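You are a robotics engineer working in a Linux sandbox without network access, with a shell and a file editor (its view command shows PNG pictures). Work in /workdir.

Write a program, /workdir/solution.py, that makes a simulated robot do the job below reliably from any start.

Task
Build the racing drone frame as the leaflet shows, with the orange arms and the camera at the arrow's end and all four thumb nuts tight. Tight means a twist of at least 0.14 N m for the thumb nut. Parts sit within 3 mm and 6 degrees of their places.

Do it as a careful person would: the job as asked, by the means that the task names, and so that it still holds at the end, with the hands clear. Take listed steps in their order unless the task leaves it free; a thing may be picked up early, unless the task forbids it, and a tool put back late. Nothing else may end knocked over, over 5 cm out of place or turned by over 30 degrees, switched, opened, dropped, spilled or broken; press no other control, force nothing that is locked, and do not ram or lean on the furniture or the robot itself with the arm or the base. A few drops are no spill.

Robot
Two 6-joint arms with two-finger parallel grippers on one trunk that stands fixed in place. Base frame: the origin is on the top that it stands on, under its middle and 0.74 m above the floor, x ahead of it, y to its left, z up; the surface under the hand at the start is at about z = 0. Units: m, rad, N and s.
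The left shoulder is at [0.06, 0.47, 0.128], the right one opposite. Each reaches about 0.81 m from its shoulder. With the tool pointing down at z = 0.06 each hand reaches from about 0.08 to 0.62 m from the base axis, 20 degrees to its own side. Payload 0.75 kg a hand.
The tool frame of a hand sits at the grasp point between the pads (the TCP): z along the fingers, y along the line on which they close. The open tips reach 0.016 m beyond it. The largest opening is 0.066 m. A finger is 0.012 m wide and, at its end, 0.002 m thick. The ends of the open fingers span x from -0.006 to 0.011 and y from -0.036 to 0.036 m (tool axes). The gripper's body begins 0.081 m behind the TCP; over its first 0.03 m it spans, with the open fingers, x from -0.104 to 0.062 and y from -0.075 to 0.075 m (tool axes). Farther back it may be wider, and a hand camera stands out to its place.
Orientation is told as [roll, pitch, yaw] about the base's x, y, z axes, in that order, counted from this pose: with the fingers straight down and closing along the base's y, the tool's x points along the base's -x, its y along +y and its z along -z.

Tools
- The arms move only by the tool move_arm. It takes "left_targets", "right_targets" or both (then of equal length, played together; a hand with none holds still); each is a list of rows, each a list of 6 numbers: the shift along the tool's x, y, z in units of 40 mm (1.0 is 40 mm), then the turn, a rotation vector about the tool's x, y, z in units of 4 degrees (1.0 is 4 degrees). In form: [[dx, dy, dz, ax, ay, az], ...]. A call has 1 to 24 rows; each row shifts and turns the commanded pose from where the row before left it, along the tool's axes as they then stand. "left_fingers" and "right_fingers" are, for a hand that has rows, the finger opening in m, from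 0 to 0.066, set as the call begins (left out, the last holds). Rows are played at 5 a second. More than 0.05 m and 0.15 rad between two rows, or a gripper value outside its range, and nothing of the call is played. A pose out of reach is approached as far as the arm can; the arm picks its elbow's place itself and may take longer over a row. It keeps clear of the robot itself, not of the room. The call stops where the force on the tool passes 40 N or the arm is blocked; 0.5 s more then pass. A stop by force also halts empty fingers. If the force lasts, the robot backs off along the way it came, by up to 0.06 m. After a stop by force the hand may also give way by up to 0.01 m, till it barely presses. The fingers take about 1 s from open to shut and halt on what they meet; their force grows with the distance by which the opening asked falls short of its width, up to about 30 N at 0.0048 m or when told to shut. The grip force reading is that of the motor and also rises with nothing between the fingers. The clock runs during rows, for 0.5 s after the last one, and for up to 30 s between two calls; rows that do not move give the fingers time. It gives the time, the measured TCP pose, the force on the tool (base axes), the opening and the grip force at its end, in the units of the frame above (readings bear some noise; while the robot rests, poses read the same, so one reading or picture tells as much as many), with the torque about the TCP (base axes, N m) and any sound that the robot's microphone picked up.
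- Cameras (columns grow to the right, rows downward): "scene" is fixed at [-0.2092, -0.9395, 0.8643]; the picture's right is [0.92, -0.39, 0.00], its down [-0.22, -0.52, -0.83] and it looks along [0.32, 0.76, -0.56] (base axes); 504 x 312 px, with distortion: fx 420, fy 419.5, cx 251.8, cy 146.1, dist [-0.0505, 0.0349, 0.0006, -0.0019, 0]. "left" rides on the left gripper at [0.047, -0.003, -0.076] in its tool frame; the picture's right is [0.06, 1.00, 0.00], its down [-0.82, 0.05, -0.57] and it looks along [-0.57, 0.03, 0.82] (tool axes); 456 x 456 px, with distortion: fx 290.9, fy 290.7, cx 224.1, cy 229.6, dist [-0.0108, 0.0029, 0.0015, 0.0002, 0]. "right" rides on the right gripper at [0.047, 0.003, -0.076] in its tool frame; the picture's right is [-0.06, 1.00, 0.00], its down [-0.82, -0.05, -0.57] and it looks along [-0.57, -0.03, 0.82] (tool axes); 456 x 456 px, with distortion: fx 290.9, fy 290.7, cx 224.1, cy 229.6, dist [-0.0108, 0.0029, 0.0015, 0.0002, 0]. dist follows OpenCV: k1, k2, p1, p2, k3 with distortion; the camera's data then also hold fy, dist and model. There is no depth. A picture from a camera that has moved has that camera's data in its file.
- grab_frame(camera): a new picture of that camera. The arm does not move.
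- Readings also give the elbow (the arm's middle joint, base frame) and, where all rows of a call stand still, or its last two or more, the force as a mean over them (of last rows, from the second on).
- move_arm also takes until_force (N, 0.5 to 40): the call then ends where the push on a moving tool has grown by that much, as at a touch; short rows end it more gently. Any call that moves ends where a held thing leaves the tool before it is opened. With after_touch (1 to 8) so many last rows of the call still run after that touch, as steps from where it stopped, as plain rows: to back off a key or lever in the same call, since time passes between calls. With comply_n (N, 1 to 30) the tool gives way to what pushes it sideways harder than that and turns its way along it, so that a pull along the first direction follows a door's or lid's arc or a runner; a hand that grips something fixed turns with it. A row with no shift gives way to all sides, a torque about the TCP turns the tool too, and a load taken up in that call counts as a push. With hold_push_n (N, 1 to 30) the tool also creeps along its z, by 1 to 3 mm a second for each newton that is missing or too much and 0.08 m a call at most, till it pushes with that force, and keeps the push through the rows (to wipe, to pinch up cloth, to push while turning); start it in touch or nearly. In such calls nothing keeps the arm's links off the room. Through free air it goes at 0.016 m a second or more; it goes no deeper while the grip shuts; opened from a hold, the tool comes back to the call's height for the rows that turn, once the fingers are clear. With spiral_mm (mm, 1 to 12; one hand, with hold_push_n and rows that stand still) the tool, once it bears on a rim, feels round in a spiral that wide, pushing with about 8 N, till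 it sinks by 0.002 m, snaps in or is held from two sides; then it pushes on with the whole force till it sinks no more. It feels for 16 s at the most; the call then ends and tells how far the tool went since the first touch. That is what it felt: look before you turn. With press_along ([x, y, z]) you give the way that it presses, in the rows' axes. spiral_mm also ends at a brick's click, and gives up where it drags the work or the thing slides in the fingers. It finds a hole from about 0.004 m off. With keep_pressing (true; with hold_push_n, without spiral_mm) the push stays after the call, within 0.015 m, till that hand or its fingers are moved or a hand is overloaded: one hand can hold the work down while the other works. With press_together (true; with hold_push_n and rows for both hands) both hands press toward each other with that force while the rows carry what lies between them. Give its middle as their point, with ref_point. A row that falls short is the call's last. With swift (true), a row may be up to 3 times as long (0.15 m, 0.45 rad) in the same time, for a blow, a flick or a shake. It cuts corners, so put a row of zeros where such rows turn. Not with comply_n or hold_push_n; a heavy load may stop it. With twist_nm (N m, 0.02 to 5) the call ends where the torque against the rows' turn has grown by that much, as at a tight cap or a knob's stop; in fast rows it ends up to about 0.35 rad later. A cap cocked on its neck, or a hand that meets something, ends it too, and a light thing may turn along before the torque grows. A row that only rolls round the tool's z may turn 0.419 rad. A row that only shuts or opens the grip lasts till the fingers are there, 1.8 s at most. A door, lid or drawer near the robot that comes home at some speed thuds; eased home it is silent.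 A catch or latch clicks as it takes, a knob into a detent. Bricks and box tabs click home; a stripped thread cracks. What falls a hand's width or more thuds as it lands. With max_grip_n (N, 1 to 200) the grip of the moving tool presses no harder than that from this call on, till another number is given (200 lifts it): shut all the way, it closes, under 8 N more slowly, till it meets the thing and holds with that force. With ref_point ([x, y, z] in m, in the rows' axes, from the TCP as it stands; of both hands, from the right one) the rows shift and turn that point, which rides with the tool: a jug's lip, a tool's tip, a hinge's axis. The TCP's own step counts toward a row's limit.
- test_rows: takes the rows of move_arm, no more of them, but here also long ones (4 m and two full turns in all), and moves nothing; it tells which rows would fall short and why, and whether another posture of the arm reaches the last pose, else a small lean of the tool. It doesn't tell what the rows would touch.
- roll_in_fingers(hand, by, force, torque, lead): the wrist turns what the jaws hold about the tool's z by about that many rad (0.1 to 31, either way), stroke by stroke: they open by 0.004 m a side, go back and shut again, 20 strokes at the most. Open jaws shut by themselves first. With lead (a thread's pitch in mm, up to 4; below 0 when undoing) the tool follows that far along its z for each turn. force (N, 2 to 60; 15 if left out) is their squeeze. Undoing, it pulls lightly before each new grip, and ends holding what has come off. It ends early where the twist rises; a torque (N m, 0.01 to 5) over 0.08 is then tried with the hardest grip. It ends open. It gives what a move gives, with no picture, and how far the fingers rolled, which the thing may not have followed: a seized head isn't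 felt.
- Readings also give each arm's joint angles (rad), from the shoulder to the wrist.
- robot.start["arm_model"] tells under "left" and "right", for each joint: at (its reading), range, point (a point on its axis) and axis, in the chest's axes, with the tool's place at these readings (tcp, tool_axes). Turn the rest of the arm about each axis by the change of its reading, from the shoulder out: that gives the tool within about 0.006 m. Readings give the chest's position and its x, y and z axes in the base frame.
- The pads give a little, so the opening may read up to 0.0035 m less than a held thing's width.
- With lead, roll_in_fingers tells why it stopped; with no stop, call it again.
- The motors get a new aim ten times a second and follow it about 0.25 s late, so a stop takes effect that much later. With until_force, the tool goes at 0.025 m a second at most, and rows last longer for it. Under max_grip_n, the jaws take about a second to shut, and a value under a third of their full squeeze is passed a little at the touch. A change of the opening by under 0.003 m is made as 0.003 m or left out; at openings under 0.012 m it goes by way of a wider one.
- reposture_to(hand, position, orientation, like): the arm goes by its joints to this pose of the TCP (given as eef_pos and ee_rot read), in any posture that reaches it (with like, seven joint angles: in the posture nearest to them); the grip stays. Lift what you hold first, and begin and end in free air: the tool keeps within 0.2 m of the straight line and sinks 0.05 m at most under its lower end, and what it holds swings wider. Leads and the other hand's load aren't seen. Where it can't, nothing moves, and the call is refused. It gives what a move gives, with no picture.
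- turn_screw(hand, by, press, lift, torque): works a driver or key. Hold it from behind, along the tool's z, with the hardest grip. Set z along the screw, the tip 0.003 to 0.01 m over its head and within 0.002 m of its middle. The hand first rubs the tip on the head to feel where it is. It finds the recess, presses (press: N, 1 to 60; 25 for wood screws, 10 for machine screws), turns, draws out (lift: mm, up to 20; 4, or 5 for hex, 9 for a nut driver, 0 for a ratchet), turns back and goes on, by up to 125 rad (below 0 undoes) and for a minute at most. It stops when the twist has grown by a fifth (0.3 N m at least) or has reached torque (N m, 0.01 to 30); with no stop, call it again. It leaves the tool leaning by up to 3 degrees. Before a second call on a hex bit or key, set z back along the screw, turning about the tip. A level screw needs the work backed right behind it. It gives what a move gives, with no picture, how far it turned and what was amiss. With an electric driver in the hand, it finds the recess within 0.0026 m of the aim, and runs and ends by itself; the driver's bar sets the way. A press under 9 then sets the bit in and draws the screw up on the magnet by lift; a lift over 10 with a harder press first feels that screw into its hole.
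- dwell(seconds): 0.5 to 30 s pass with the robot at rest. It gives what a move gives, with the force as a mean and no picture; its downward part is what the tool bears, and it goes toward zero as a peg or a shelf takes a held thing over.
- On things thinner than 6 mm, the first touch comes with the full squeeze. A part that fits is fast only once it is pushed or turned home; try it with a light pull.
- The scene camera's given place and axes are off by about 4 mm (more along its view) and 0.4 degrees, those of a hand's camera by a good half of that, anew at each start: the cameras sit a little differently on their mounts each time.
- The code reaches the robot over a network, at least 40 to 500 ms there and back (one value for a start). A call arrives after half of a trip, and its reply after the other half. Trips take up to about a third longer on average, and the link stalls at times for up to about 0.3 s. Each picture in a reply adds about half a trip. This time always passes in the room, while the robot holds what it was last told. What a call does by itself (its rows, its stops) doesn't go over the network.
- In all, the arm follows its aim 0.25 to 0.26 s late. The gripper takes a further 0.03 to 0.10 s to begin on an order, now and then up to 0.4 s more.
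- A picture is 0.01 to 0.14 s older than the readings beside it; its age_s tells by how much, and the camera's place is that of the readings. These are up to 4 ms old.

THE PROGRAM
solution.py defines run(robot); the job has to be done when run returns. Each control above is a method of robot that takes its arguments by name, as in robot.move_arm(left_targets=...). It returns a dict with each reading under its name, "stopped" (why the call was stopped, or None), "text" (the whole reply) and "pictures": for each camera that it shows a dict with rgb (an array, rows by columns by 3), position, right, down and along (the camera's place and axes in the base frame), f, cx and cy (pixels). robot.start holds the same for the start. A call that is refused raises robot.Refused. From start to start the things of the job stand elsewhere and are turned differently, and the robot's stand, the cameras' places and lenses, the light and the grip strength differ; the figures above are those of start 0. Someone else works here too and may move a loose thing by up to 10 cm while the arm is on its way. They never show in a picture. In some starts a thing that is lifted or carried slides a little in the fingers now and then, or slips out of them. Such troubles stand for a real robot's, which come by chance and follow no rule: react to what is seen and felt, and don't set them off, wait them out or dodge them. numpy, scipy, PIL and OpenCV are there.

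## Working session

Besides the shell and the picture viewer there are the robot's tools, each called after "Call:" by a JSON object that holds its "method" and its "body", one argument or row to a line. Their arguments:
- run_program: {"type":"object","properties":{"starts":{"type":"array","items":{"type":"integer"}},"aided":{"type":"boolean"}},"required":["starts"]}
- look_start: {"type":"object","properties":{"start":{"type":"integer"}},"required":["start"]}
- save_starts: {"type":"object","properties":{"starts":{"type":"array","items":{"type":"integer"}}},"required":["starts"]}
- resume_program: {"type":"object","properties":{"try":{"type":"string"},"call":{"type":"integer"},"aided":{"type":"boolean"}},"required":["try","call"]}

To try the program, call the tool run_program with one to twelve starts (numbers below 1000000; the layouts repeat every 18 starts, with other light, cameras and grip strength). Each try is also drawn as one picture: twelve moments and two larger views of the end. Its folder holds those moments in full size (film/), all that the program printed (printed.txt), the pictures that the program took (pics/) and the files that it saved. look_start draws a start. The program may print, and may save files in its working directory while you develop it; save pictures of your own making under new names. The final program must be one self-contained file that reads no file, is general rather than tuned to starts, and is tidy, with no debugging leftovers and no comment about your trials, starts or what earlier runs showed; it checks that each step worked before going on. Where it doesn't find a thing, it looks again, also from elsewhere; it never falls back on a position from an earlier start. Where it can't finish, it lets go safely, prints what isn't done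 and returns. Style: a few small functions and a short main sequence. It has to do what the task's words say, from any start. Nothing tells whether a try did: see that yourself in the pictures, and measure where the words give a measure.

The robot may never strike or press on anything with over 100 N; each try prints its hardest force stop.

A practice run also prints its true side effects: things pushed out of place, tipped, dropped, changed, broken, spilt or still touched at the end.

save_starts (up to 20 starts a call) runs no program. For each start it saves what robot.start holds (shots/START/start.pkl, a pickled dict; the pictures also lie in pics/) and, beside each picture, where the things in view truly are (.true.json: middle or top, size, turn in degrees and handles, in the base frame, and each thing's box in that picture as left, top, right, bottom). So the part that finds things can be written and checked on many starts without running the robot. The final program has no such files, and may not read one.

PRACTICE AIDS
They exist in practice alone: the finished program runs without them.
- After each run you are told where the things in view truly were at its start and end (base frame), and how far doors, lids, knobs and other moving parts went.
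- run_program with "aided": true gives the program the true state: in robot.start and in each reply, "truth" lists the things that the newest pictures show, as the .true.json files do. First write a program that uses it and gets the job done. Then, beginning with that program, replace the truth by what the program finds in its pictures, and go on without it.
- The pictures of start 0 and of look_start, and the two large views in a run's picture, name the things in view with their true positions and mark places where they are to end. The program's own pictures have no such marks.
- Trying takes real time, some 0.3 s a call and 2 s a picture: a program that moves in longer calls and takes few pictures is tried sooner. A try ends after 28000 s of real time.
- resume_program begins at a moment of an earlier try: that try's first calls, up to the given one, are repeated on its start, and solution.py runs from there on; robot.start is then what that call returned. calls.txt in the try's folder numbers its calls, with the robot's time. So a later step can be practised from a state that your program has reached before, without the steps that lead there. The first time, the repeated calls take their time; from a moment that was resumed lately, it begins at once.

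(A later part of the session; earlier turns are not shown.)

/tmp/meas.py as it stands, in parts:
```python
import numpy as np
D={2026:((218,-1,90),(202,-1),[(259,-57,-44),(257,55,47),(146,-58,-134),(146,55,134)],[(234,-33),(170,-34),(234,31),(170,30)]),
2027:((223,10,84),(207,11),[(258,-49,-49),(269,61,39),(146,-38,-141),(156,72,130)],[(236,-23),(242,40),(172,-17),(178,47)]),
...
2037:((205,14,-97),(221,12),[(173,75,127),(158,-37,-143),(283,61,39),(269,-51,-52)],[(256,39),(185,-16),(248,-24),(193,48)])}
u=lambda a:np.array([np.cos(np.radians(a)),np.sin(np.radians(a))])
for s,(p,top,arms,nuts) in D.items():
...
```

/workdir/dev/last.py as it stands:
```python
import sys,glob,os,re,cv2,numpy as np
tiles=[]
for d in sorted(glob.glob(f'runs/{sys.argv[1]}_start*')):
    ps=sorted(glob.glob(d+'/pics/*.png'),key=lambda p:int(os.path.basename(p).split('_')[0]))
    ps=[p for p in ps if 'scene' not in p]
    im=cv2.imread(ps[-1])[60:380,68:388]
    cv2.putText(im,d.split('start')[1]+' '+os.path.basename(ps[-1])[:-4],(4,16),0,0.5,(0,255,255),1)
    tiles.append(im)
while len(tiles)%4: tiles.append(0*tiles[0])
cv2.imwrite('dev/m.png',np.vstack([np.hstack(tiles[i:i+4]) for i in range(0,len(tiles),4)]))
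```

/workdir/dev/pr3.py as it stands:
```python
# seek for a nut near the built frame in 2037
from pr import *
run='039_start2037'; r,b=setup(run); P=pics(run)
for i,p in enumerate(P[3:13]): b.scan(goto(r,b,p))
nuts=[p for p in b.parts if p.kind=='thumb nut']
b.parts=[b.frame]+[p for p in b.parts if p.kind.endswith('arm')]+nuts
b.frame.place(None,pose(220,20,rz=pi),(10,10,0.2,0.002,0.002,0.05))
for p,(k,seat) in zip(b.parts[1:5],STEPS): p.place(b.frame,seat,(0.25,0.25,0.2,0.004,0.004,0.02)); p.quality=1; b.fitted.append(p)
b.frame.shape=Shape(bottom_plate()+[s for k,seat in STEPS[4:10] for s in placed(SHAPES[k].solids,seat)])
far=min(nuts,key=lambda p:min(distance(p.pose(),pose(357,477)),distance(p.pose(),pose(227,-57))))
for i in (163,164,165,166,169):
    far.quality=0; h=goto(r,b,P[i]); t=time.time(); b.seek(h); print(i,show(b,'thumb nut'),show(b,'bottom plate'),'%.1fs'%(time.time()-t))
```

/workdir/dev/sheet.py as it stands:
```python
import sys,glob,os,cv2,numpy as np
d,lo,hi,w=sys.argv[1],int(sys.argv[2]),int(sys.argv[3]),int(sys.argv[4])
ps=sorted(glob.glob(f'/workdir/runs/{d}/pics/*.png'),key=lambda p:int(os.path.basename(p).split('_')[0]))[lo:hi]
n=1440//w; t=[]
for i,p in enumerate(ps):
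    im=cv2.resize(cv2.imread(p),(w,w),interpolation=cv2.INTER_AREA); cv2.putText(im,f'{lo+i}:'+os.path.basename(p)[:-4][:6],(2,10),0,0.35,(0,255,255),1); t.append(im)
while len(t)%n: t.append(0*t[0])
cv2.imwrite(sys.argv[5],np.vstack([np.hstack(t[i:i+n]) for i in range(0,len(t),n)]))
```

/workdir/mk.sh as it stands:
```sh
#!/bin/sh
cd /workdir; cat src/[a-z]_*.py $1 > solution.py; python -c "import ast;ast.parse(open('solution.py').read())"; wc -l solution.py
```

```bash
cat /tmp/bash_jobs.1000/d0e66220b481/stdout /tmp/bash_jobs.1000/d0e66220b481/stderr | cut -c1-220; cat /tmp/b1.txt /tmp/b2.txt | cut -c1-220; ps aux | grep pr4 | head -3 | cut -c1-150
```

```text
039_start2026 [] [] minq 0.81 100s 16.7
039_start2027 [] [] minq 0.84 99s 17.3
039_start2028 [] [] minq 0.86 97s 14.6
039_start2029 [] [] minq 0.89 98s 15.0
039_start2030 [] [] minq 0.83 94s 13.8
039_start2031 [] [('ora', [214.0, 200.0], 0.97)] minq 0.81 91s 16.0
039_start2032 [] [] minq 0.92 97s 15.5
039_start2033 [] [] minq 0.93 97s 15.7
039_start2034 [] [] minq 0.88 101s 17.0
039_start2035 [] [] minq 0.81 97s 13.3
039_start2036 [] [] minq 0.94 96s 15.2
039_start2037 [('missed', 'white arm', [360.0, 456.0]), ('missed', 'thumb nut', [227.0, -57.0])] [('whi', [0.0, 0.0], 0.0), ('thu', [357.0, 478.0], 0.72)] minq 0.00 90s 14.4
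AFTER
039_start2026 [] [] minq 0.81 72s 12.5
039_start2027 [] [] minq 0.84 78s 15.1
039_start2028 [] [] minq 0.86 94s 13.9
039_start2032 [] [] minq 0.92 70s 11.5
039_start2033 [] [] minq 0.93 74s 13.9
039_start2034 [] [] minq 0.88 99s 17.4
agent    14090  0.0  0.0   4320  2632 ?        S    12:26   0:00 grep pr4
```

```bash
cat /tmp/b1.txt /tmp/b2.txt | cut -c1-220; cd /workdir/dev; export OMP_NUM_THREADS=1 OPENBLAS_NUM_THREADS=1; timeout 200 python pr3.py
```

```text
039_start2026 [] [] minq 0.81 72s 12.5
039_start2027 [] [] minq 0.84 78s 15.1
039_start2028 [] [] minq 0.86 94s 13.9
039_start2029 [] [] minq 0.89 93s 13.4
039_start2030 [] [] minq 0.83 91s 14.4
039_start2031 [] [('ora', [214.0, 200.0], 0.97)] minq 0.81 93s 15.9
039_start2032 [] [] minq 0.92 70s 11.5
039_start2033 [] [] minq 0.93 74s 13.9
039_start2034 [] [] minq 0.88 99s 17.4
039_start2035 [] [] minq 0.81 94s 15.0
039_start2036 [] [] minq 0.94 92s 14.2
039_start2037 [('missed', 'white arm', [360.0, 456.0])] [('whi', [0.0, 0.0], 0.0)] minq 0.00 99s 15.6
163 thu(349 -148 0|0.96) thu(361 30 0|0.99) thu(471 -20 0|0.95) bot(221 16 0|0.98) 4.0s
164 thu(349 -148 0|0.96) thu(361 30 0|0.99) thu(471 -20 0|0.95) bot(222 17 0|0.98) 2.1s
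165 thu(348 -148 0|0.96) thu(361 30 0|0.99) thu(471 -20 0|0.95) bot(222 16 0|0.98) 2.6s
166 thu(348 -148 0|0.96) thu(360 30 0|0.99) thu(471 -20 0|0.95) bot(222 16 0|0.98) 2.5s
169 thu(228 -51 -0|0.99) thu(348 -148 0|0.96) thu(360 30 0|0.99) thu(470 -20 -0|0.95) bot(222 16 0|0.98) 2.5s
```

```bash
cd /workdir; awk 'length>120{print FILENAME":"FNR": "length}' src/*.py; ./mk.sh; diff /tmp/solution_039.py solution.py; cp solution.py /tmp/solution_040.py; rm -rf /tmp/src_040; cp -r src /tmp/src_040
```

```text
1762 solution.py
898c898,899
<             found += [(scores[i], pose(*places[i]) @ turn @ rest) for i in np.argsort(-scores)[:60] if scores[i] > 0.6]
---
>             best = np.argsort(-scores)[:3000 // count]
>             found += [(scores[i], pose(*places[i]) @ turn @ rest) for i in best if scores[i] > 0.6]
1068,1069c1069,1071
<             unexplained.update(dark=masks['dark'], steel=masks['steel'])
<             unexplained['ground'] = masks['ground'] | self.covered(hand, view, 7)
---
>             known = self.covered(hand, view, 7)
>             unexplained.update(dark=masks['dark'], steel=masks['steel'], ground=masks['ground'] | known)
>             unexplained['brass'] *= 1 - masks['white'] * known  # glare on a known part is no nut
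```

Call:
{"method": "run_program", "body": {
  "starts": [2038,2039,2040,2041,2042,2043,2044,2047,2050,2052,2054,2055],
  "aided": false
}}

```text
start 2038: the program ran to its end; ended at 1657 s after 1080 calls; force stops 0; side effects: none; picture: runs/042_start2038/film.png
truly, at the start (base frame, m): bottom plate middle [0.261, 0.053, 0.025], turned -145.0 degrees; motor arm middle [0.184, 0.238, 0.021], turned 81.0 degrees; motor arm middle [0.325, 0.251, 0.021], turned -99.0 degrees; motor arm middle [0.395, 0.234, 0.021], turned -90.0 degrees; motor arm middle [0.473, 0.217, 0.021], turned 70.0 degrees; camera deck middle [0.425, 0.025, 0.011], turned -136.0 degrees; top plate middle [0.192, -0.127, 0.008], turned 15.0 degrees; spacer middle [0.289, -0.078, 0.012], turned -125.0 degrees; spacer middle [0.499, -0.074, 0.012], turned 124.0 degrees; spacer middle [0.36, -0.127, 0.012], turned -174.0 degrees; spacer middle [0.593, -0.289, 0.012], turned -46.0 degrees; thumb nut middle [0.163, -0.304, 0.007], turned 136.0 degrees; thumb nut middle [0.242, -0.291, 0.007], turned -69.0 degrees; thumb nut middle [0.373, -0.296, 0.007], turned -87.0 degrees; thumb nut middle [0.388, -0.254, 0.007], turned -110.0 degrees; push-on propeller middle [0.361, -0.435, 0.008], turned -98.0 degrees
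truly, at the end (base frame, m): bottom plate middle [0.202, 0.011, 0.025], turned 170.0 degrees; motor arm middle [0.154, 0.06, 0.023], turned 124.0 degrees; motor arm middle [0.263, 0.041, 0.023], turned 37.0 degrees; motor arm middle [0.244, -0.07, 0.023], turned -55.0 degrees; motor arm middle [0.134, -0.051, 0.023], turned -144.0 degrees; camera deck middle [0.201, 0.004, 0.024], turned 170.0 degrees; top plate middle [0.199, -0.005, 0.048], turned -100.0 degrees; spacer middle [0.236, 0.021, 0.028], turned 122.0 degrees; spacer middle [0.173, 0.032, 0.028], turned 166.0 degrees; thumb nut middle [0.162, -0.031, 0.049], turned -72.0 degrees; thumb nut middle [0.173, 0.032, 0.049], turned -27.0 degrees; thumb nut middle [0.236, 0.021, 0.049], turned 159.0 degrees; thumb nut middle [0.225, -0.042, 0.049], turned 113.0 degrees; push-on propeller middle [0.245, -0.435, 0.008], turned -84.0 degrees; push-on propeller middle [0.303, -0.435, 0.008], turned -95.0 degrees; propeller duct middle [0.286, -0.55, 0.013], turned -90.0 degrees
Trying again: stopped in row 9 (left hand): the held thing left the tool; the commanded pose is now the measured one.
The frame is built and its four thumb nuts are tight.

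start 2039: the program ran to its end; ended at 1503 s after 1071 calls; force stops 0; side effects: none; picture: runs/042_start2039/film.png
truly, at the start (base frame, m): bottom plate middle [0.284, 0.022, 0.025], turned 83.0 degrees; motor arm middle [0.133, 0.198, 0.021], turned 113.0 degrees; motor arm middle [0.225, 0.205, 0.021], turned -102.0 degrees; motor arm middle [0.318, 0.258, 0.021], turned -83.0 degrees; motor arm middle [0.394, 0.159, 0.021], turned 99.0 degrees; camera deck middle [0.228, -0.128, 0.011], turned -116.0 degrees; top plate middle [0.043, -0.235, 0.008], turned 0.0 degrees; spacer middle [0.343, -0.186, 0.012], turned 76.0 degrees; spacer middle [0.137, -0.084, 0.012], turned 161.0 degrees; spacer middle [0.39, -0.127, 0.012], turned -71.0 degrees; spacer middle [0.115, -0.15, 0.012], turned 62.0 degrees; thumb nut middle [0.315, -0.261, 0.007], turned -112.0 degrees; thumb nut middle [0.164, -0.268, 0.007], turned -112.0 degrees; thumb nut middle [0.227, -0.227, 0.007], turned -98.0 degrees; thumb nut middle [0.36, -0.235, 0.007], turned -130.0 degrees; racing frame leaflet middle [0.535, 0.032, 0.133], turned -89.0 degrees
truly, at the end (base frame, m): bottom plate middle [0.231, 0.02, 0.025], turned 83.0 degrees; motor arm middle [0.264, -0.041, 0.023], turned -51.0 degrees; motor arm middle [0.279, 0.069, 0.023], turned 36.0 degrees; motor arm middle [0.152, -0.026, 0.023], turned -143.0 degrees; motor arm middle [0.166, 0.084, 0.023], turned 128.0 degrees; camera deck middle [0.225, 0.021, 0.024], turned 82.0 degrees; top plate middle [0.216, 0.021, 0.048], turned 173.0 degrees; spacer middle [0.251, 0.049, 0.028], turned 127.0 degrees; thumb nut middle [0.179, -0.006, 0.049], turned 46.0 degrees; thumb nut middle [0.251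, 0.049, 0.049], turned 78.0 degrees; thumb nut middle [0.243, -0.014, 0.049], turned 117.0 degrees; thumb nut middle [0.188, 0.058, 0.049], turned -44.0 degrees; push-on propeller middle [0.253, -0.435, 0.008], turned -95.0 degrees; push-on propeller middle [0.311, -0.435, 0.008], turned -98.0 degrees; push-on propeller middle [0.195, -0.435, 0.008], turned -84.0 degrees; propeller duct middle [0.236, -0.55, 0.013], turned -90.0 degrees
The frame is built and its four thumb nuts are tight.

start 2040: the program ran to its end; ended at 1549 s after 1087 calls; force stops 0; side effects: none; picture: runs/042_start2040/film.png
truly, at the start (base frame, m): bottom plate middle [0.373, 0.173, 0.025], turned 14.0 degrees; motor arm middle [0.226, 0.241, 0.021], turned 72.0 degrees; motor arm middle [0.317, 0.365, 0.021], turned -74.0 degrees; motor arm middle [0.397, 0.377, 0.021], turned -100.0 degrees; motor arm middle [0.469, 0.336, 0.021], turned 77.0 degrees; camera deck middle [0.415, -0.065, 0.011], turned -7.0 degrees; top plate middle [0.191, 0.014, 0.008], turned 41.0 degrees; spacer middle [0.308, -0.157, 0.012], turned -19.0 degrees; spacer middle [0.3, 0.001, 0.012], turned 83.0 degrees; spacer middle [0.491, -0.032, 0.012], turned -21.0 degrees; spacer middle [0.371, -0.22, 0.012], turned 160.0 degrees; thumb nut middle [0.269, -0.192, 0.007], turned 46.0 degrees; thumb nut middle [0.326, -0.202, 0.007], turned -82.0 degrees; thumb nut middle [0.489, -0.165, 0.007], turned -117.0 degrees; thumb nut middle [0.317, -0.081, 0.007], turned -51.0 degrees; push-on propeller middle [0.361, -0.335, 0.008], turned -98.0 degrees
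truly, at the end (base frame, m): bottom plate middle [0.197, -0.025, 0.025], turned -14.0 degrees; motor arm middle [0.133, -0.05, 0.023], turned -149.0 degrees; motor arm middle [0.242, -0.077, 0.023], turned -59.0 degrees; motor arm middle [0.159, 0.058, 0.023], turned 122.0 degrees; motor arm middle [0.268, 0.032, 0.023], turned 33.0 degrees; camera deck middle [0.198, -0.018, 0.024], turned -14.0 degrees; top plate middle [0.201, -0.009, 0.048], turned 76.0 degrees; thumb nut middle [0.224, -0.048, 0.049], turned -53.0 degrees; thumb nut middle [0.162, -0.033, 0.049], turned -48.0 degrees; thumb nut middle [0.239, 0.014, 0.049], turned 55.0 degrees; thumb nut middle [0.177, 0.029, 0.049], turned 5.0 degrees; propeller duct middle [0.286, -0.45, 0.013], turned -90.0 degrees; push-on propeller middle [0.245, -0.335, 0.008], turned -84.0 degrees; push-on propeller middle [0.303, -0.335, 0.008], turned -95.0 degrees; propeller duct middle [0.414, -0.45, 0.013], turned -90.0 degrees; push-on propeller middle [0.361, -0.335, 0.008], turned -98.0 degrees
Trying again: the spacer is not where it should be.
The frame is built and its four thumb nuts are tight.

start 2041: the program ran to its end; ended at 1628 s after 1098 calls; force stops 0; side effects: none; picture: runs/042_start2041/film.png
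truly, at the start (base frame, m): bottom plate middle [0.155, 0.257, 0.025], turned 89.0 degrees; motor arm middle [0.261, 0.386, 0.021], turned 88.0 degrees; motor arm middle [0.332, 0.396, 0.021], turned -95.0 degrees; motor arm middle [0.395, 0.483, 0.021], turned -81.0 degrees; motor arm middle [0.431, 0.342, 0.021], turned 117.0 degrees; camera deck middle [0.368, 0.049, 0.011], turned -119.0 degrees; top plate middle [0.295, 0.197, 0.008], turned -66.0 degrees; spacer middle [0.411, -0.083, 0.012], turned -161.0 degrees; spacer middle [0.407, 0.198, 0.012], turned 142.0 degrees; spacer middle [0.513, -0.054, 0.012], turned -48.0 degrees; spacer middle [0.507, -0.109, 0.012], turned -135.0 degrees; thumb nut middle [0.152, -0.039, 0.007], turned -95.0 degrees; thumb nut middle [0.26, -0.136, 0.007], turned -69.0 degrees; thumb nut middle [0.244, -0.094, 0.007], turned -75.0 degrees; thumb nut middle [0.375, -0.082, 0.007], turned 6.0 degrees; push-on propeller middle [0.303, -0.235, 0.008], turned -95.0 degrees
truly, at the end (base frame, m): bottom plate middle [0.202, -0.005, 0.025], turned 79.0 degrees; motor arm middle [0.252, 0.042, 0.023], turned 35.0 degrees; motor arm middle [0.23, -0.068, 0.023], turned -56.0 degrees; motor arm middle [0.12, -0.047, 0.023], turned -146.0 degrees; motor arm middle [0.142, 0.064, 0.023], turned 124.0 degrees; camera deck middle [0.195, -0.004, 0.024], turned 78.0 degrees; top plate middle [0.187, -0.002, 0.048], turned -11.0 degrees; spacer middle [0.224, 0.023, 0.028], turned -160.0 degrees; spacer middle [0.161, 0.035, 0.028], turned -56.0 degrees; spacer middle [0.149, -0.027, 0.028], turned -55.0 degrees; thumb nut middle [0.224, 0.023, 0.049], turned -54.0 degrees; thumb nut middle [0.211, -0.04, 0.049], turned 135.0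 degrees; thumb nut middle [0.149, -0.027, 0.049], turned -19.0 degrees; thumb nut middle [0.161, 0.036, 0.049], turned 39.0 degrees; propeller duct middle [0.286, -0.35, 0.013], turned -90.0 degrees; ducted drone frame middle [0.365, -0.535, 0.016], turned -90.0 degrees
Trying again: stopped in row 6 (left hand): the held thing left the tool; the commanded pose is now the measured one.
The frame is built and its four thumb nuts are tight.

start 2042: the program ran to its end; ended at 1394 s after 1083 calls; force stops 0; side effects: none; picture: runs/042_start2042/film.png
truly, at the start (base frame, m): bottom plate middle [0.18, -0.051, 0.025], turned 56.0 degrees; motor arm middle [0.127, 0.187, 0.021], turned 101.0 degrees; motor arm middle [0.217, 0.249, 0.021], turned -65.0 degrees; motor arm middle [0.333, 0.261, 0.021], turned -65.0 degrees; motor arm middle [0.42, 0.207, 0.021], turned 86.0 degrees; camera deck middle [0.268, -0.2, 0.011], turned 81.0 degrees; top plate middle [0.325, 0.053, 0.008], turned 84.0 degrees; spacer middle [0.302, -0.019, 0.012], turned 53.0 degrees; spacer middle [0.337, -0.089, 0.012], turned 179.0 degrees; spacer middle [0.057, -0.088, 0.012], turned -152.0 degrees; spacer middle [0.437, -0.284, 0.012], turned -143.0 degrees; thumb nut middle [0.122, -0.224, 0.007], turned -84.0 degrees; thumb nut middle [0.238, -0.353, 0.007], turned -95.0 degrees; thumb nut middle [0.208, -0.285, 0.007], turned -62.0 degrees; thumb nut middle [0.317, -0.324, 0.007], turned -114.0 degrees; racing frame leaflet middle [0.577, -0.003, 0.133], turned -90.0 degrees
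truly, at the end (base frame, m): bottom plate middle [0.215, -0.004, 0.025], turned 84.0 degrees; motor arm middle [0.25, -0.063, 0.023], turned -50.0 degrees; motor arm middle [0.261, 0.048, 0.023], turned 40.0 degrees; motor arm middle [0.138, -0.052, 0.023], turned -140.0 degrees; motor arm middle [0.149, 0.059, 0.023], turned 130.0 degrees; camera deck middle [0.209, -0.003, 0.024], turned 84.0 degrees; top plate middle [0.199, -0.002, 0.048], turned -6.0 degrees; spacer middle [0.235, 0.026, 0.028], turned -128.0 degrees; thumb nut middle [0.228, -0.037, 0.049], turned -173.0 degrees; thumb nut middle [0.164, -0.031, 0.049], turned 64.0 degrees; thumb nut middle [0.235, 0.026, 0.049], turned -145.0 degrees; thumb nut middle [0.171, 0.033, 0.049], turned -32.0 degrees; push-on propeller middle [0.253, -0.435, 0.008], turned -95.0 degrees; push-on propeller middle [0.195, -0.435, 0.008], turned -84.0 degrees; propeller duct middle [0.236, -0.55, 0.013], turned -90.0 degrees; push-on propeller middle [0.311, -0.435, 0.008], turned -98.0 degrees
The frame is built and its four thumb nuts are tight.

start 2043: the program ran to its end; ended at 1418 s after 1030 calls; force stops 0; side effects: none; picture: runs/042_start2043/film.png
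truly, at the start (base frame, m): bottom plate middle [0.276, 0.148, 0.025], turned -85.0 degrees; motor arm middle [0.217, 0.287, 0.021], turned 70.0 degrees; motor arm middle [0.312, 0.329, 0.021], turned -102.0 degrees; motor arm middle [0.39, 0.229, 0.021], turned -97.0 degrees; motor arm middle [0.464, 0.319, 0.021], turned 109.0 degrees; camera deck middle [0.415, 0.088, 0.011], turned 92.0 degrees; top plate middle [0.327, -0.071, 0.008], turned 143.0 degrees; spacer middle [0.493, -0.137, 0.012], turned -1.0 degrees; spacer middle [0.308, -0.282, 0.012], turned -148.0 degrees; spacer middle [0.244, -0.139, 0.012], turned -29.0 degrees; spacer middle [0.107, -0.166, 0.012], turned -153.0 degrees; thumb nut middle [0.356, -0.182, 0.007], turned -69.0 degrees; thumb nut middle [0.203, -0.273, 0.007], turned -99.0 degrees; thumb nut middle [0.424, -0.156, 0.007], turned -81.0 degrees; thumb nut middle [0.303, -0.166, 0.007], turned -70.0 degrees; push-on propeller middle [0.361, -0.385, 0.008], turned -98.0 degrees
truly, at the end (base frame, m): bottom plate middle [0.175, 0.01, 0.025], turned -106.0 degrees; motor arm middle [0.12, -0.033, 0.023], turned -151.0 degrees; motor arm middle [0.151, 0.075, 0.023], turned 119.0 degrees; motor arm middle [0.259, 0.044, 0.023], turned 29.0 degrees; motor arm middle [0.229, -0.063, 0.023], turned -60.0 degrees; camera deck middle [0.182, 0.008, 0.024], turned -106.0 degrees; top plate middle [0.19, 0.005, 0.048], turned 74.0 degrees; spacer middle [0.168, 0.045, 0.028], turned -141.0 degrees; spacer middle [0.23, 0.027, 0.028], turned -152.0 degrees; thumb nut middle [0.229, 0.028, 0.049], turned -170.0 degrees; thumb nut middle [0.151, -0.017, 0.049], turned -93.0 degrees; thumb nut middle [0.212, -0.034, 0.049], turned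 45.0 degrees; thumb nut middle [0.168, 0.045, 0.049], turned -104.0 degrees; propeller duct middle [0.286, -0.5, 0.013], turned -90.0 degrees; push-on propeller middle [0.245, -0.385, 0.008], turned -84.0 degrees; push-on propeller middle [0.303, -0.385, 0.008], turned -95.0 degrees
Trying again: the top plate is not where it should be.
The frame is built and its four thumb nuts are tight.

start 2044: the program ran to its end; ended at 1695 s after 1257 calls; force stops 0; side effects: none; picture: runs/042_start2044/film.png
truly, at the start (base frame, m): bottom plate middle [0.422, 0.137, 0.025], turned 127.0 degrees; motor arm middle [0.164, 0.306, 0.021], turned 106.0 degrees; motor arm middle [0.249, 0.297, 0.021], turned -74.0 degrees; motor arm middle [0.386, 0.422, 0.021], turned -101.0 degrees; motor arm middle [0.49, 0.353, 0.021], turned 85.0 degrees; camera deck middle [0.447, -0.066, 0.011], turned 24.0 degrees; top plate middle [0.199, 0.073, 0.008], turned 123.0 degrees; spacer middle [0.302, 0.017, 0.012], turned -168.0 degrees; spacer middle [0.304, -0.03, 0.012], turned 47.0 degrees; spacer middle [0.28, 0.085, 0.012], turned -79.0 degrees; thumb nut middle [0.209, -0.151, 0.007], turned 39.0 degrees; thumb nut middle [0.31, -0.073, 0.007], turned -119.0 degrees; thumb nut middle [0.547, -0.102, 0.007], turned -90.0 degrees; push-on propeller middle [0.361, -0.285, 0.008], turned -98.0 degrees; push-on propeller middle [0.419, -0.285, 0.008], turned -86.0 degrees; push-on propeller middle [0.245, -0.285, 0.008], turned -84.0 degrees
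truly, at the end (base frame, m): bottom plate middle [0.214, -0.016, 0.025], turned -6.0 degrees; motor arm middle [0.154, -0.05, 0.023], turned -141.0 degrees; motor arm middle [0.265, -0.063, 0.023], turned -51.0 degrees; motor arm middle [0.166, 0.061, 0.023], turned 129.0 degrees; motor arm middle [0.277, 0.05, 0.023], turned 40.0 degrees; camera deck middle [0.215, -0.01, 0.024], turned -6.0 degrees; top plate middle [0.215, 0.0, 0.048], turned 174.0 degrees; spacer middle [0.188, 0.035, 0.028], turned -52.0 degrees; thumb nut middle [0.187, 0.035, 0.049], turned 77.0 degrees; thumb nut middle [0.18, -0.029, 0.049], turned -95.0 degrees; thumb nut middle [0.244, -0.036, 0.049], turned 33.0 degrees; thumb nut middle [0.251, 0.028, 0.049], turned -119.0 degrees; propeller duct middle [0.286, -0.4, 0.013], turned -90.0 degrees; ducted drone frame middle [0.365, -0.585, 0.016], turned -90.0 degrees; propeller duct middle [0.414, -0.4, 0.013], turned -90.0 degrees; push-on propeller middle [0.245, -0.285, 0.008], turned -84.0 degrees
Trying again: the thumb nut is not where it should be.
Trying again: the thumb nut does not go over the bolts.
The frame is built and its four thumb nuts are tight.

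start 2047: the program ran to its end; ended at 1614 s after 1102 calls; force stops 0; side effects: none; picture: runs/042_start2047/film.png
truly, at the start (base frame, m): bottom plate middle [0.363, 0.095, 0.025], turned 99.0 degrees; motor arm middle [0.109, 0.305, 0.021], turned 124.0 degrees; motor arm middle [0.233, 0.409, 0.021], turned -85.0 degrees; motor arm middle [0.299, 0.425, 0.021], turned -78.0 degrees; motor arm middle [0.364, 0.274, 0.021], turned 62.0 degrees; camera deck middle [0.324, -0.041, 0.011], turned -78.0 degrees; top plate middle [0.179, 0.001, 0.008], turned -10.0 degrees; spacer middle [0.207, 0.123, 0.012], turned -115.0 degrees; spacer middle [0.355, -0.136, 0.012], turned 103.0 degrees; spacer middle [0.069, -0.089, 0.012], turned -72.0 degrees; spacer middle [0.222, 0.267, 0.012], turned -119.0 degrees; thumb nut middle [0.212, -0.16, 0.007], turned -4.0 degrees; thumb nut middle [0.182, -0.117, 0.007], turned -140.0 degrees; thumb nut middle [0.281, -0.138, 0.007], turned -55.0 degrees; thumb nut middle [0.319, -0.205, 0.007], turned -35.0 degrees; racing frame leaflet middle [0.542, 0.168, 0.133], turned -90.0 degrees
truly, at the end (base frame, m): bottom plate middle [0.244, 0.011, 0.025], turned 70.0 degrees; motor arm middle [0.263, -0.055, 0.023], turned -64.0 degrees; motor arm middle [0.3, 0.05, 0.023], turned 25.0 degrees; motor arm middle [0.157, -0.017, 0.023], turned -155.0 degrees; motor arm middle [0.195, 0.088, 0.023], turned 116.0 degrees; camera deck middle [0.237, 0.013, 0.024], turned 70.0 degrees; top plate middle [0.228, 0.017, 0.048], turned 70.0 degrees; spacer middle [0.209, 0.057, 0.028], turned 5.0 degrees; thumb nut middle [0.269, 0.035, 0.049], turned -146.0 degrees; thumb nut middle [0.188, -0.003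, 0.049], turned -60.0 degrees; thumb nut middle [0.209, 0.057, 0.049], turned -89.0 degrees; thumb nut middle [0.248, -0.025, 0.049], turned -89.0 degrees; propeller duct middle [0.236, -0.4, 0.013], turned -90.0 degrees; ducted drone frame middle [0.315, -0.585, 0.016], turned -90.0 degrees; propeller duct middle [0.364, -0.4, 0.013], turned -90.0 degrees; push-on propeller middle [0.253, -0.285, 0.008], turned -95.0 degrees
The frame is built and its four thumb nuts are tight.

start 2050: the program ran to its end; ended at 1623 s after 1105 calls; force stops 0; side effects: none; picture: runs/042_start2050/film.png
truly, at the start (base frame, m): bottom plate middle [0.445, -0.218, 0.025], turned 157.0 degrees; motor arm middle [0.19, 0.146, 0.021], turned 116.0 degrees; motor arm middle [0.319, 0.255, 0.021], turned -105.0 degrees; motor arm middle [0.39, 0.252, 0.021], turned -90.0 degrees; motor arm middle [0.455, 0.22, 0.021], turned 78.0 degrees; camera deck middle [0.401, -0.036, 0.011], turned -37.0 degrees; top plate middle [0.211, -0.02, 0.008], turned -60.0 degrees; spacer middle [0.176, -0.418, 0.012], turned -36.0 degrees; spacer middle [0.316, -0.14, 0.012], turned 153.0 degrees; spacer middle [0.468, -0.361, 0.012], turned 93.0 degrees; spacer middle [0.14, -0.256, 0.012], turned 77.0 degrees; thumb nut middle [0.079, -0.214, 0.007], turned -154.0 degrees; thumb nut middle [0.293, -0.329, 0.007], turned -129.0 degrees; thumb nut middle [0.329, -0.186, 0.007], turned -129.0 degrees; thumb nut middle [0.306, -0.282, 0.007], turned -104.0 degrees; push-on propeller middle [0.361, -0.435, 0.008], turned -98.0 degrees
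truly, at the end (base frame, m): bottom plate middle [0.217, -0.001, 0.025], turned 82.0 degrees; motor arm middle [0.249, -0.062, 0.023], turned -52.0 degrees; motor arm middle [0.263, 0.051, 0.023], turned 40.0 degrees; motor arm middle [0.138, -0.046, 0.023], turned -143.0 degrees; motor arm middle [0.154, 0.066, 0.023], turned 126.0 degrees; camera deck middle [0.21, 0.0, 0.024], turned 82.0 degrees; top plate middle [0.201, 0.002, 0.048], turned -8.0 degrees; thumb nut middle [0.237, 0.029, 0.049], turned -154.0 degrees; thumb nut middle [0.228, -0.034, 0.049], turned 74.0 degrees; thumb nut middle [0.174, 0.038, 0.049], turned -94.0 degrees; thumb nut middle [0.165, -0.025, 0.049], turned -25.0 degrees; push-on propeller middle [0.245, -0.435, 0.008], turned -84.0 degrees; push-on propeller middle [0.303, -0.435, 0.008], turned -95.0 degrees; propeller duct middle [0.286, -0.55, 0.013], turned -90.0 degrees; push-on propeller middle [0.361, -0.435, 0.008], turned -98.0 degrees; push-on propeller middle [0.419, -0.435, 0.008], turned -86.0 degrees
The frame is built and its four thumb nuts are tight.

start 2052: the program ran to its end; ended at 1529 s after 1058 calls; force stops 0; side effects: none; picture: runs/042_start2052/film.png
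truly, at the start (base frame, m): bottom plate middle [0.113, 0.211, 0.025], turned -11.0 degrees; motor arm middle [0.209, 0.285, 0.021], turned 86.0 degrees; motor arm middle [0.282, 0.319, 0.021], turned -92.0 degrees; motor arm middle [0.336, 0.325, 0.021], turned -95.0 degrees; motor arm middle [0.395, 0.321, 0.021], turned 92.0 degrees; camera deck middle [0.33, 0.119, 0.011], turned 147.0 degrees; top plate middle [0.176, 0.032, 0.008], turned 46.0 degrees; spacer middle [0.465, -0.285, 0.012], turned -144.0 degrees; spacer middle [0.372, -0.208, 0.012], turned 68.0 degrees; spacer middle [0.11, -0.155, 0.012], turned 154.0 degrees; spacer middle [0.16, -0.132, 0.012], turned 109.0 degrees; thumb nut middle [0.155, -0.167, 0.007], turned -90.0 degrees; thumb nut middle [0.329, -0.207, 0.007], turned -123.0 degrees; thumb nut middle [0.329, -0.25, 0.007], turned -89.0 degrees; thumb nut middle [0.4, -0.165, 0.007], turned -113.0 degrees; racing frame leaflet middle [0.604, 0.063, 0.133], turned -92.0 degrees
truly, at the end (base frame, m): bottom plate middle [0.215, 0.002, 0.025], turned -3.0 degrees; motor arm middle [0.157, -0.036, 0.023], turned -138.0 degrees; motor arm middle [0.27, -0.04, 0.023], turned -47.0 degrees; motor arm middle [0.162, 0.076, 0.023], turned 134.0 degrees; motor arm middle [0.273, 0.072, 0.023], turned 44.0 degrees; camera deck middle [0.216, 0.009, 0.024], turned -3.0 degrees; top plate middle [0.216, 0.017, 0.048], turned -2.0 degrees; spacer middle [0.249, 0.048, 0.028], turned -137.0 degrees; thumb nut middle [0.246, -0.016, 0.049], turned 159.0 degrees; thumb nut middle [0.185, 0.051, 0.049], turned -23.0 degrees; thumb nut middle [0.182, -0.013, 0.049], turned -9.0 degrees; thumb nut middle [0.249, 0.048, 0.049], turned 114.0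 degrees; propeller duct middle [0.286, -0.5, 0.013], turned -90.0 degrees; push-on propeller middle [0.245, -0.385, 0.008], turned -84.0 degrees; push-on propeller middle [0.303, -0.385, 0.008], turned -95.0 degrees; push-on propeller middle [0.361, -0.385, 0.008], turned -98.0 degrees
The frame is built and its four thumb nuts are tight.

start 2054: the program ran to its end; ended at 1478 s after 1122 calls; force stops 0; side effects: none; picture: runs/042_start2054/film.png
truly, at the start (base frame, m): bottom plate middle [0.312, 0.039, 0.025], turned -80.0 degrees; motor arm middle [0.156, 0.245, 0.021], turned 79.0 degrees; motor arm middle [0.267, 0.177, 0.021], turned -70.0 degrees; motor arm middle [0.348, 0.221, 0.021], turned -85.0 degrees; motor arm middle [0.431, 0.23, 0.021], turned 85.0 degrees; camera deck middle [0.312, -0.088, 0.011], turned 81.0 degrees; top plate middle [0.169, -0.092, 0.008], turned 90.0 degrees; spacer middle [0.098, -0.088, 0.012], turned -154.0 degrees; spacer middle [0.262, -0.272, 0.012], turned -128.0 degrees; spacer middle [0.289, -0.183, 0.012], turned 26.0 degrees; spacer middle [0.403, -0.055, 0.012], turned -128.0 degrees; thumb nut middle [0.318, -0.273, 0.007], turned -83.0 degrees; thumb nut middle [0.205, -0.27, 0.007], turned -75.0 degrees; thumb nut middle [0.362, -0.185, 0.007], turned -93.0 degrees; thumb nut middle [0.474, -0.228, 0.007], turned -97.0 degrees; racing frame leaflet middle [0.576, 0.015, 0.133], turned -90.0 degrees
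truly, at the end (base frame, m): bottom plate middle [0.212, 0.016, 0.025], turned -94.0 degrees; motor arm middle [0.168, -0.037, 0.023], turned -139.0 degrees; motor arm middle [0.176, 0.074, 0.023], turned 132.0 degrees; motor arm middle [0.288, 0.067, 0.023], turned 42.0 degrees; motor arm middle [0.281, -0.044, 0.023], turned -47.0 degrees; camera deck middle [0.219, 0.015, 0.024], turned -94.0 degrees; top plate middle [0.229, 0.015, 0.048], turned -4.0 degrees; spacer middle [0.199, 0.049, 0.028], turned 24.0 degrees; thumb nut middle [0.199, 0.049, 0.049], turned -20.0 degrees; thumb nut middle [0.194, -0.015, 0.049], turned -1.0 degrees; thumb nut middle [0.263, 0.044, 0.049], turned -140.0 degrees; thumb nut middle [0.258, -0.02, 0.049], turned -52.0 degrees; push-on propeller middle [0.253, -0.435, 0.008], turned -95.0 degrees; push-on propeller middle [0.195, -0.435, 0.008], turned -84.0 degrees; propeller duct middle [0.236, -0.55, 0.013], turned -90.0 degrees; push-on propeller middle [0.311, -0.435, 0.008], turned -98.0 degrees
The frame is built and its four thumb nuts are tight.

start 2055: the program ran to its end; ended at 2121 s after 1211 calls; force stops 0; side effects: none; picture: runs/042_start2055/film.png
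truly, at the start (base frame, m): bottom plate middle [0.366, 0.285, 0.025], turned -103.0 degrees; motor arm middle [0.153, 0.32, 0.021], turned 93.0 degrees; motor arm middle [0.282, 0.429, 0.021], turned -93.0 degrees; motor arm middle [0.357, 0.422, 0.021], turned -95.0 degrees; motor arm middle [0.417, 0.477, 0.021], turned 93.0 degrees; camera deck middle [0.248, 0.164, 0.011], turned 95.0 degrees; top plate middle [0.4, 0.12, 0.008], turned 140.0 degrees; spacer middle [0.225, 0.017, 0.012], turned 144.0 degrees; spacer middle [0.275, -0.141, 0.012], turned -39.0 degrees; spacer middle [0.111, 0.077, 0.012], turned -76.0 degrees; spacer middle [0.142, -0.043, 0.012], turned -72.0 degrees; thumb nut middle [0.227, -0.057, 0.007], turned -79.0 degrees; thumb nut middle [0.346, -0.154, 0.007], turned -89.0 degrees; thumb nut middle [0.469, -0.027, 0.007], turned -107.0 degrees; thumb nut middle [0.36, 0.023, 0.007], turned -97.0 degrees; ducted drone frame middle [0.365, -0.535, 0.016], turned -90.0 degrees
truly, at the end (base frame, m): bottom plate middle [0.196, -0.007, 0.025], turned -102.0 degrees; motor arm middle [0.167, 0.056, 0.023], turned 124.0 degrees; motor arm middle [0.145, -0.053, 0.023], turned -147.0 degrees; motor arm middle [0.277, 0.034, 0.023], turned 34.0 degrees; motor arm middle [0.254, -0.077, 0.023], turned -58.0 degrees; camera deck middle [0.202, -0.008, 0.024], turned -102.0 degrees; top plate middle [0.211, -0.011, 0.048], turned -12.0 degrees; spacer middle [0.187, 0.028, 0.028], turned -34.0 degrees; thumb nut middle [0.249, 0.015, 0.049], turned 53.0 degrees; thumb nut middle [0.174, -0.035, 0.049], turned -18.0 degrees; thumb nut middle [0.236, -0.048, 0.049], turned -28.0 degrees; thumb nut middle [0.186, 0.028, 0.049], turned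 -4.0 degrees; propeller duct middle [0.286, -0.35, 0.013], turned -90.0 degrees; ducted drone frame middle [0.365, -0.535, 0.016], turned -90.0 degrees; propeller duct middle [0.414, -0.35, 0.013], turned -90.0 degrees; push-on propeller middle [0.245, -0.235, 0.008], turned -84.0 degrees
The frame is built and its four thumb nuts are tight.
```

```bash
cd /workdir; python - <<'EOF'
s=open('/tmp/meas.py').read()
new='''D={2038:((202,11,170),(199,-5),[(154,60,124),(263,41,37),(244,-70,-55),(134,-51,-144)],[(162,-31),(173,32),(236,21),(225,-42)]),
2039:((231,20,83),(216,21),[(264,-41,-51),(279,69,36),(152,-26,-143),(166,84,128)],[(179,-6),(251,49),(243,-14),(188,58)]),
2040:((197,-25,-14),(201,-9),[(133,-50,-149),(242,-77,-59),(159,58,122),(268,32,33)],[(224,-48),(162,-33),(239,14),(177,29)]),
2041:((202,-5,79),(187,-2),[(252,42,35),(230,-68,-56),(120,-47,-146),(142,64,124)],[(224,23),(211,-40),(149,-27),(161,36)]),
2042:((215,-4,84),(199,-2),[(250,-63,-50),(261,48,40),(138,-52,-140),(149,59,130)],[(228,-37),(164,-31),(235,26),(171,33)]),
2043:((175,10,-106),(190,5),[(120,-33,-151),(151,75,119),(259,44,29),(229,-63,-60)],[(229,28),(151,-17),(212,-34),(168,45)]),
2044:((214,-16,-6),(215,0),[(154,-50,-141),(265,-63,-51),(166,61,129),(277,50,40)],[(187,35),(180,-29),(244,-36),(251,28)]),
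2047:((244,11,70),(228,17),[(263,-55,-64),(300,50,25),(157,-17,-155),(195,88,116)],[(269,35),(188,-3),(209,57),(248,-25)]),
2050:((217,-1,82),(201,2),[(249,-62,-52),(263,51,40),(138,-46,-143),(154,66,126)],[(237,29),(228,-34),(174,38),(165,-25)]),
2052:((215,2,-3),(216,17),[(157,-36,-138),(270,-40,-47),(162,76,134),(273,72,44)],[(246,-16),(185,51),(182,-13),(249,48)]),
2054:((212,16,-94),(229,15),[(168,-37,-139),(176,74,132),(288,67,42),(281,-44,-47)],[(199,49),(194,-15),(263,44),(258,-20)]),
2055:((196,-7,-102),(211,-11),[(167,56,124),(145,-53,-147),(277,34,34),(254,-77,-58)],[(249,15),(174,-35),(236,-48),(186,28)])}
'''
exec('import numpy as np\n'+new+s[s.index('u=lambda'):])
EOF
python dev/last.py 042; ls runs/042_start2044/pics/*.png | wc -l; python dev/sheet.py 042_start2044 140 221 160 dev/m2.png; cmp solution.py runs/042_start2055/solution.py && echo same
```

```text
2038 arms 1.9 mm 2 deg, top 0.3, nuts 0.4
2039 arms 2.4 mm 2 deg, top 1.3, nuts 0.8
2040 arms 1.6 mm 2 deg, top 0.5, nuts 0.7
2041 arms 1.2 mm 1 deg, top 0.7, nuts 0.8
2042 arms 1.7 mm 1 deg, top 0.3, nuts 0.8
2043 arms 1.5 mm 1 deg, top 0.7, nuts 1.1
2044 arms 1.4 mm 1 deg, top 0.7, nuts 0.8
2047 arms 1.6 mm 1 deg, top 1.1, nuts 1.1
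2050 arms 2.7 mm 3 deg, top 0.8, nuts 1.0
2052 arms 2.4 mm 2 deg, top 1.0, nuts 0.8
2054 arms 1.7 mm 2 deg, top 1.0, nuts 1.1
2055 arms 2.0 mm 1 deg, top 0.9, nuts 1.1
270
same
```

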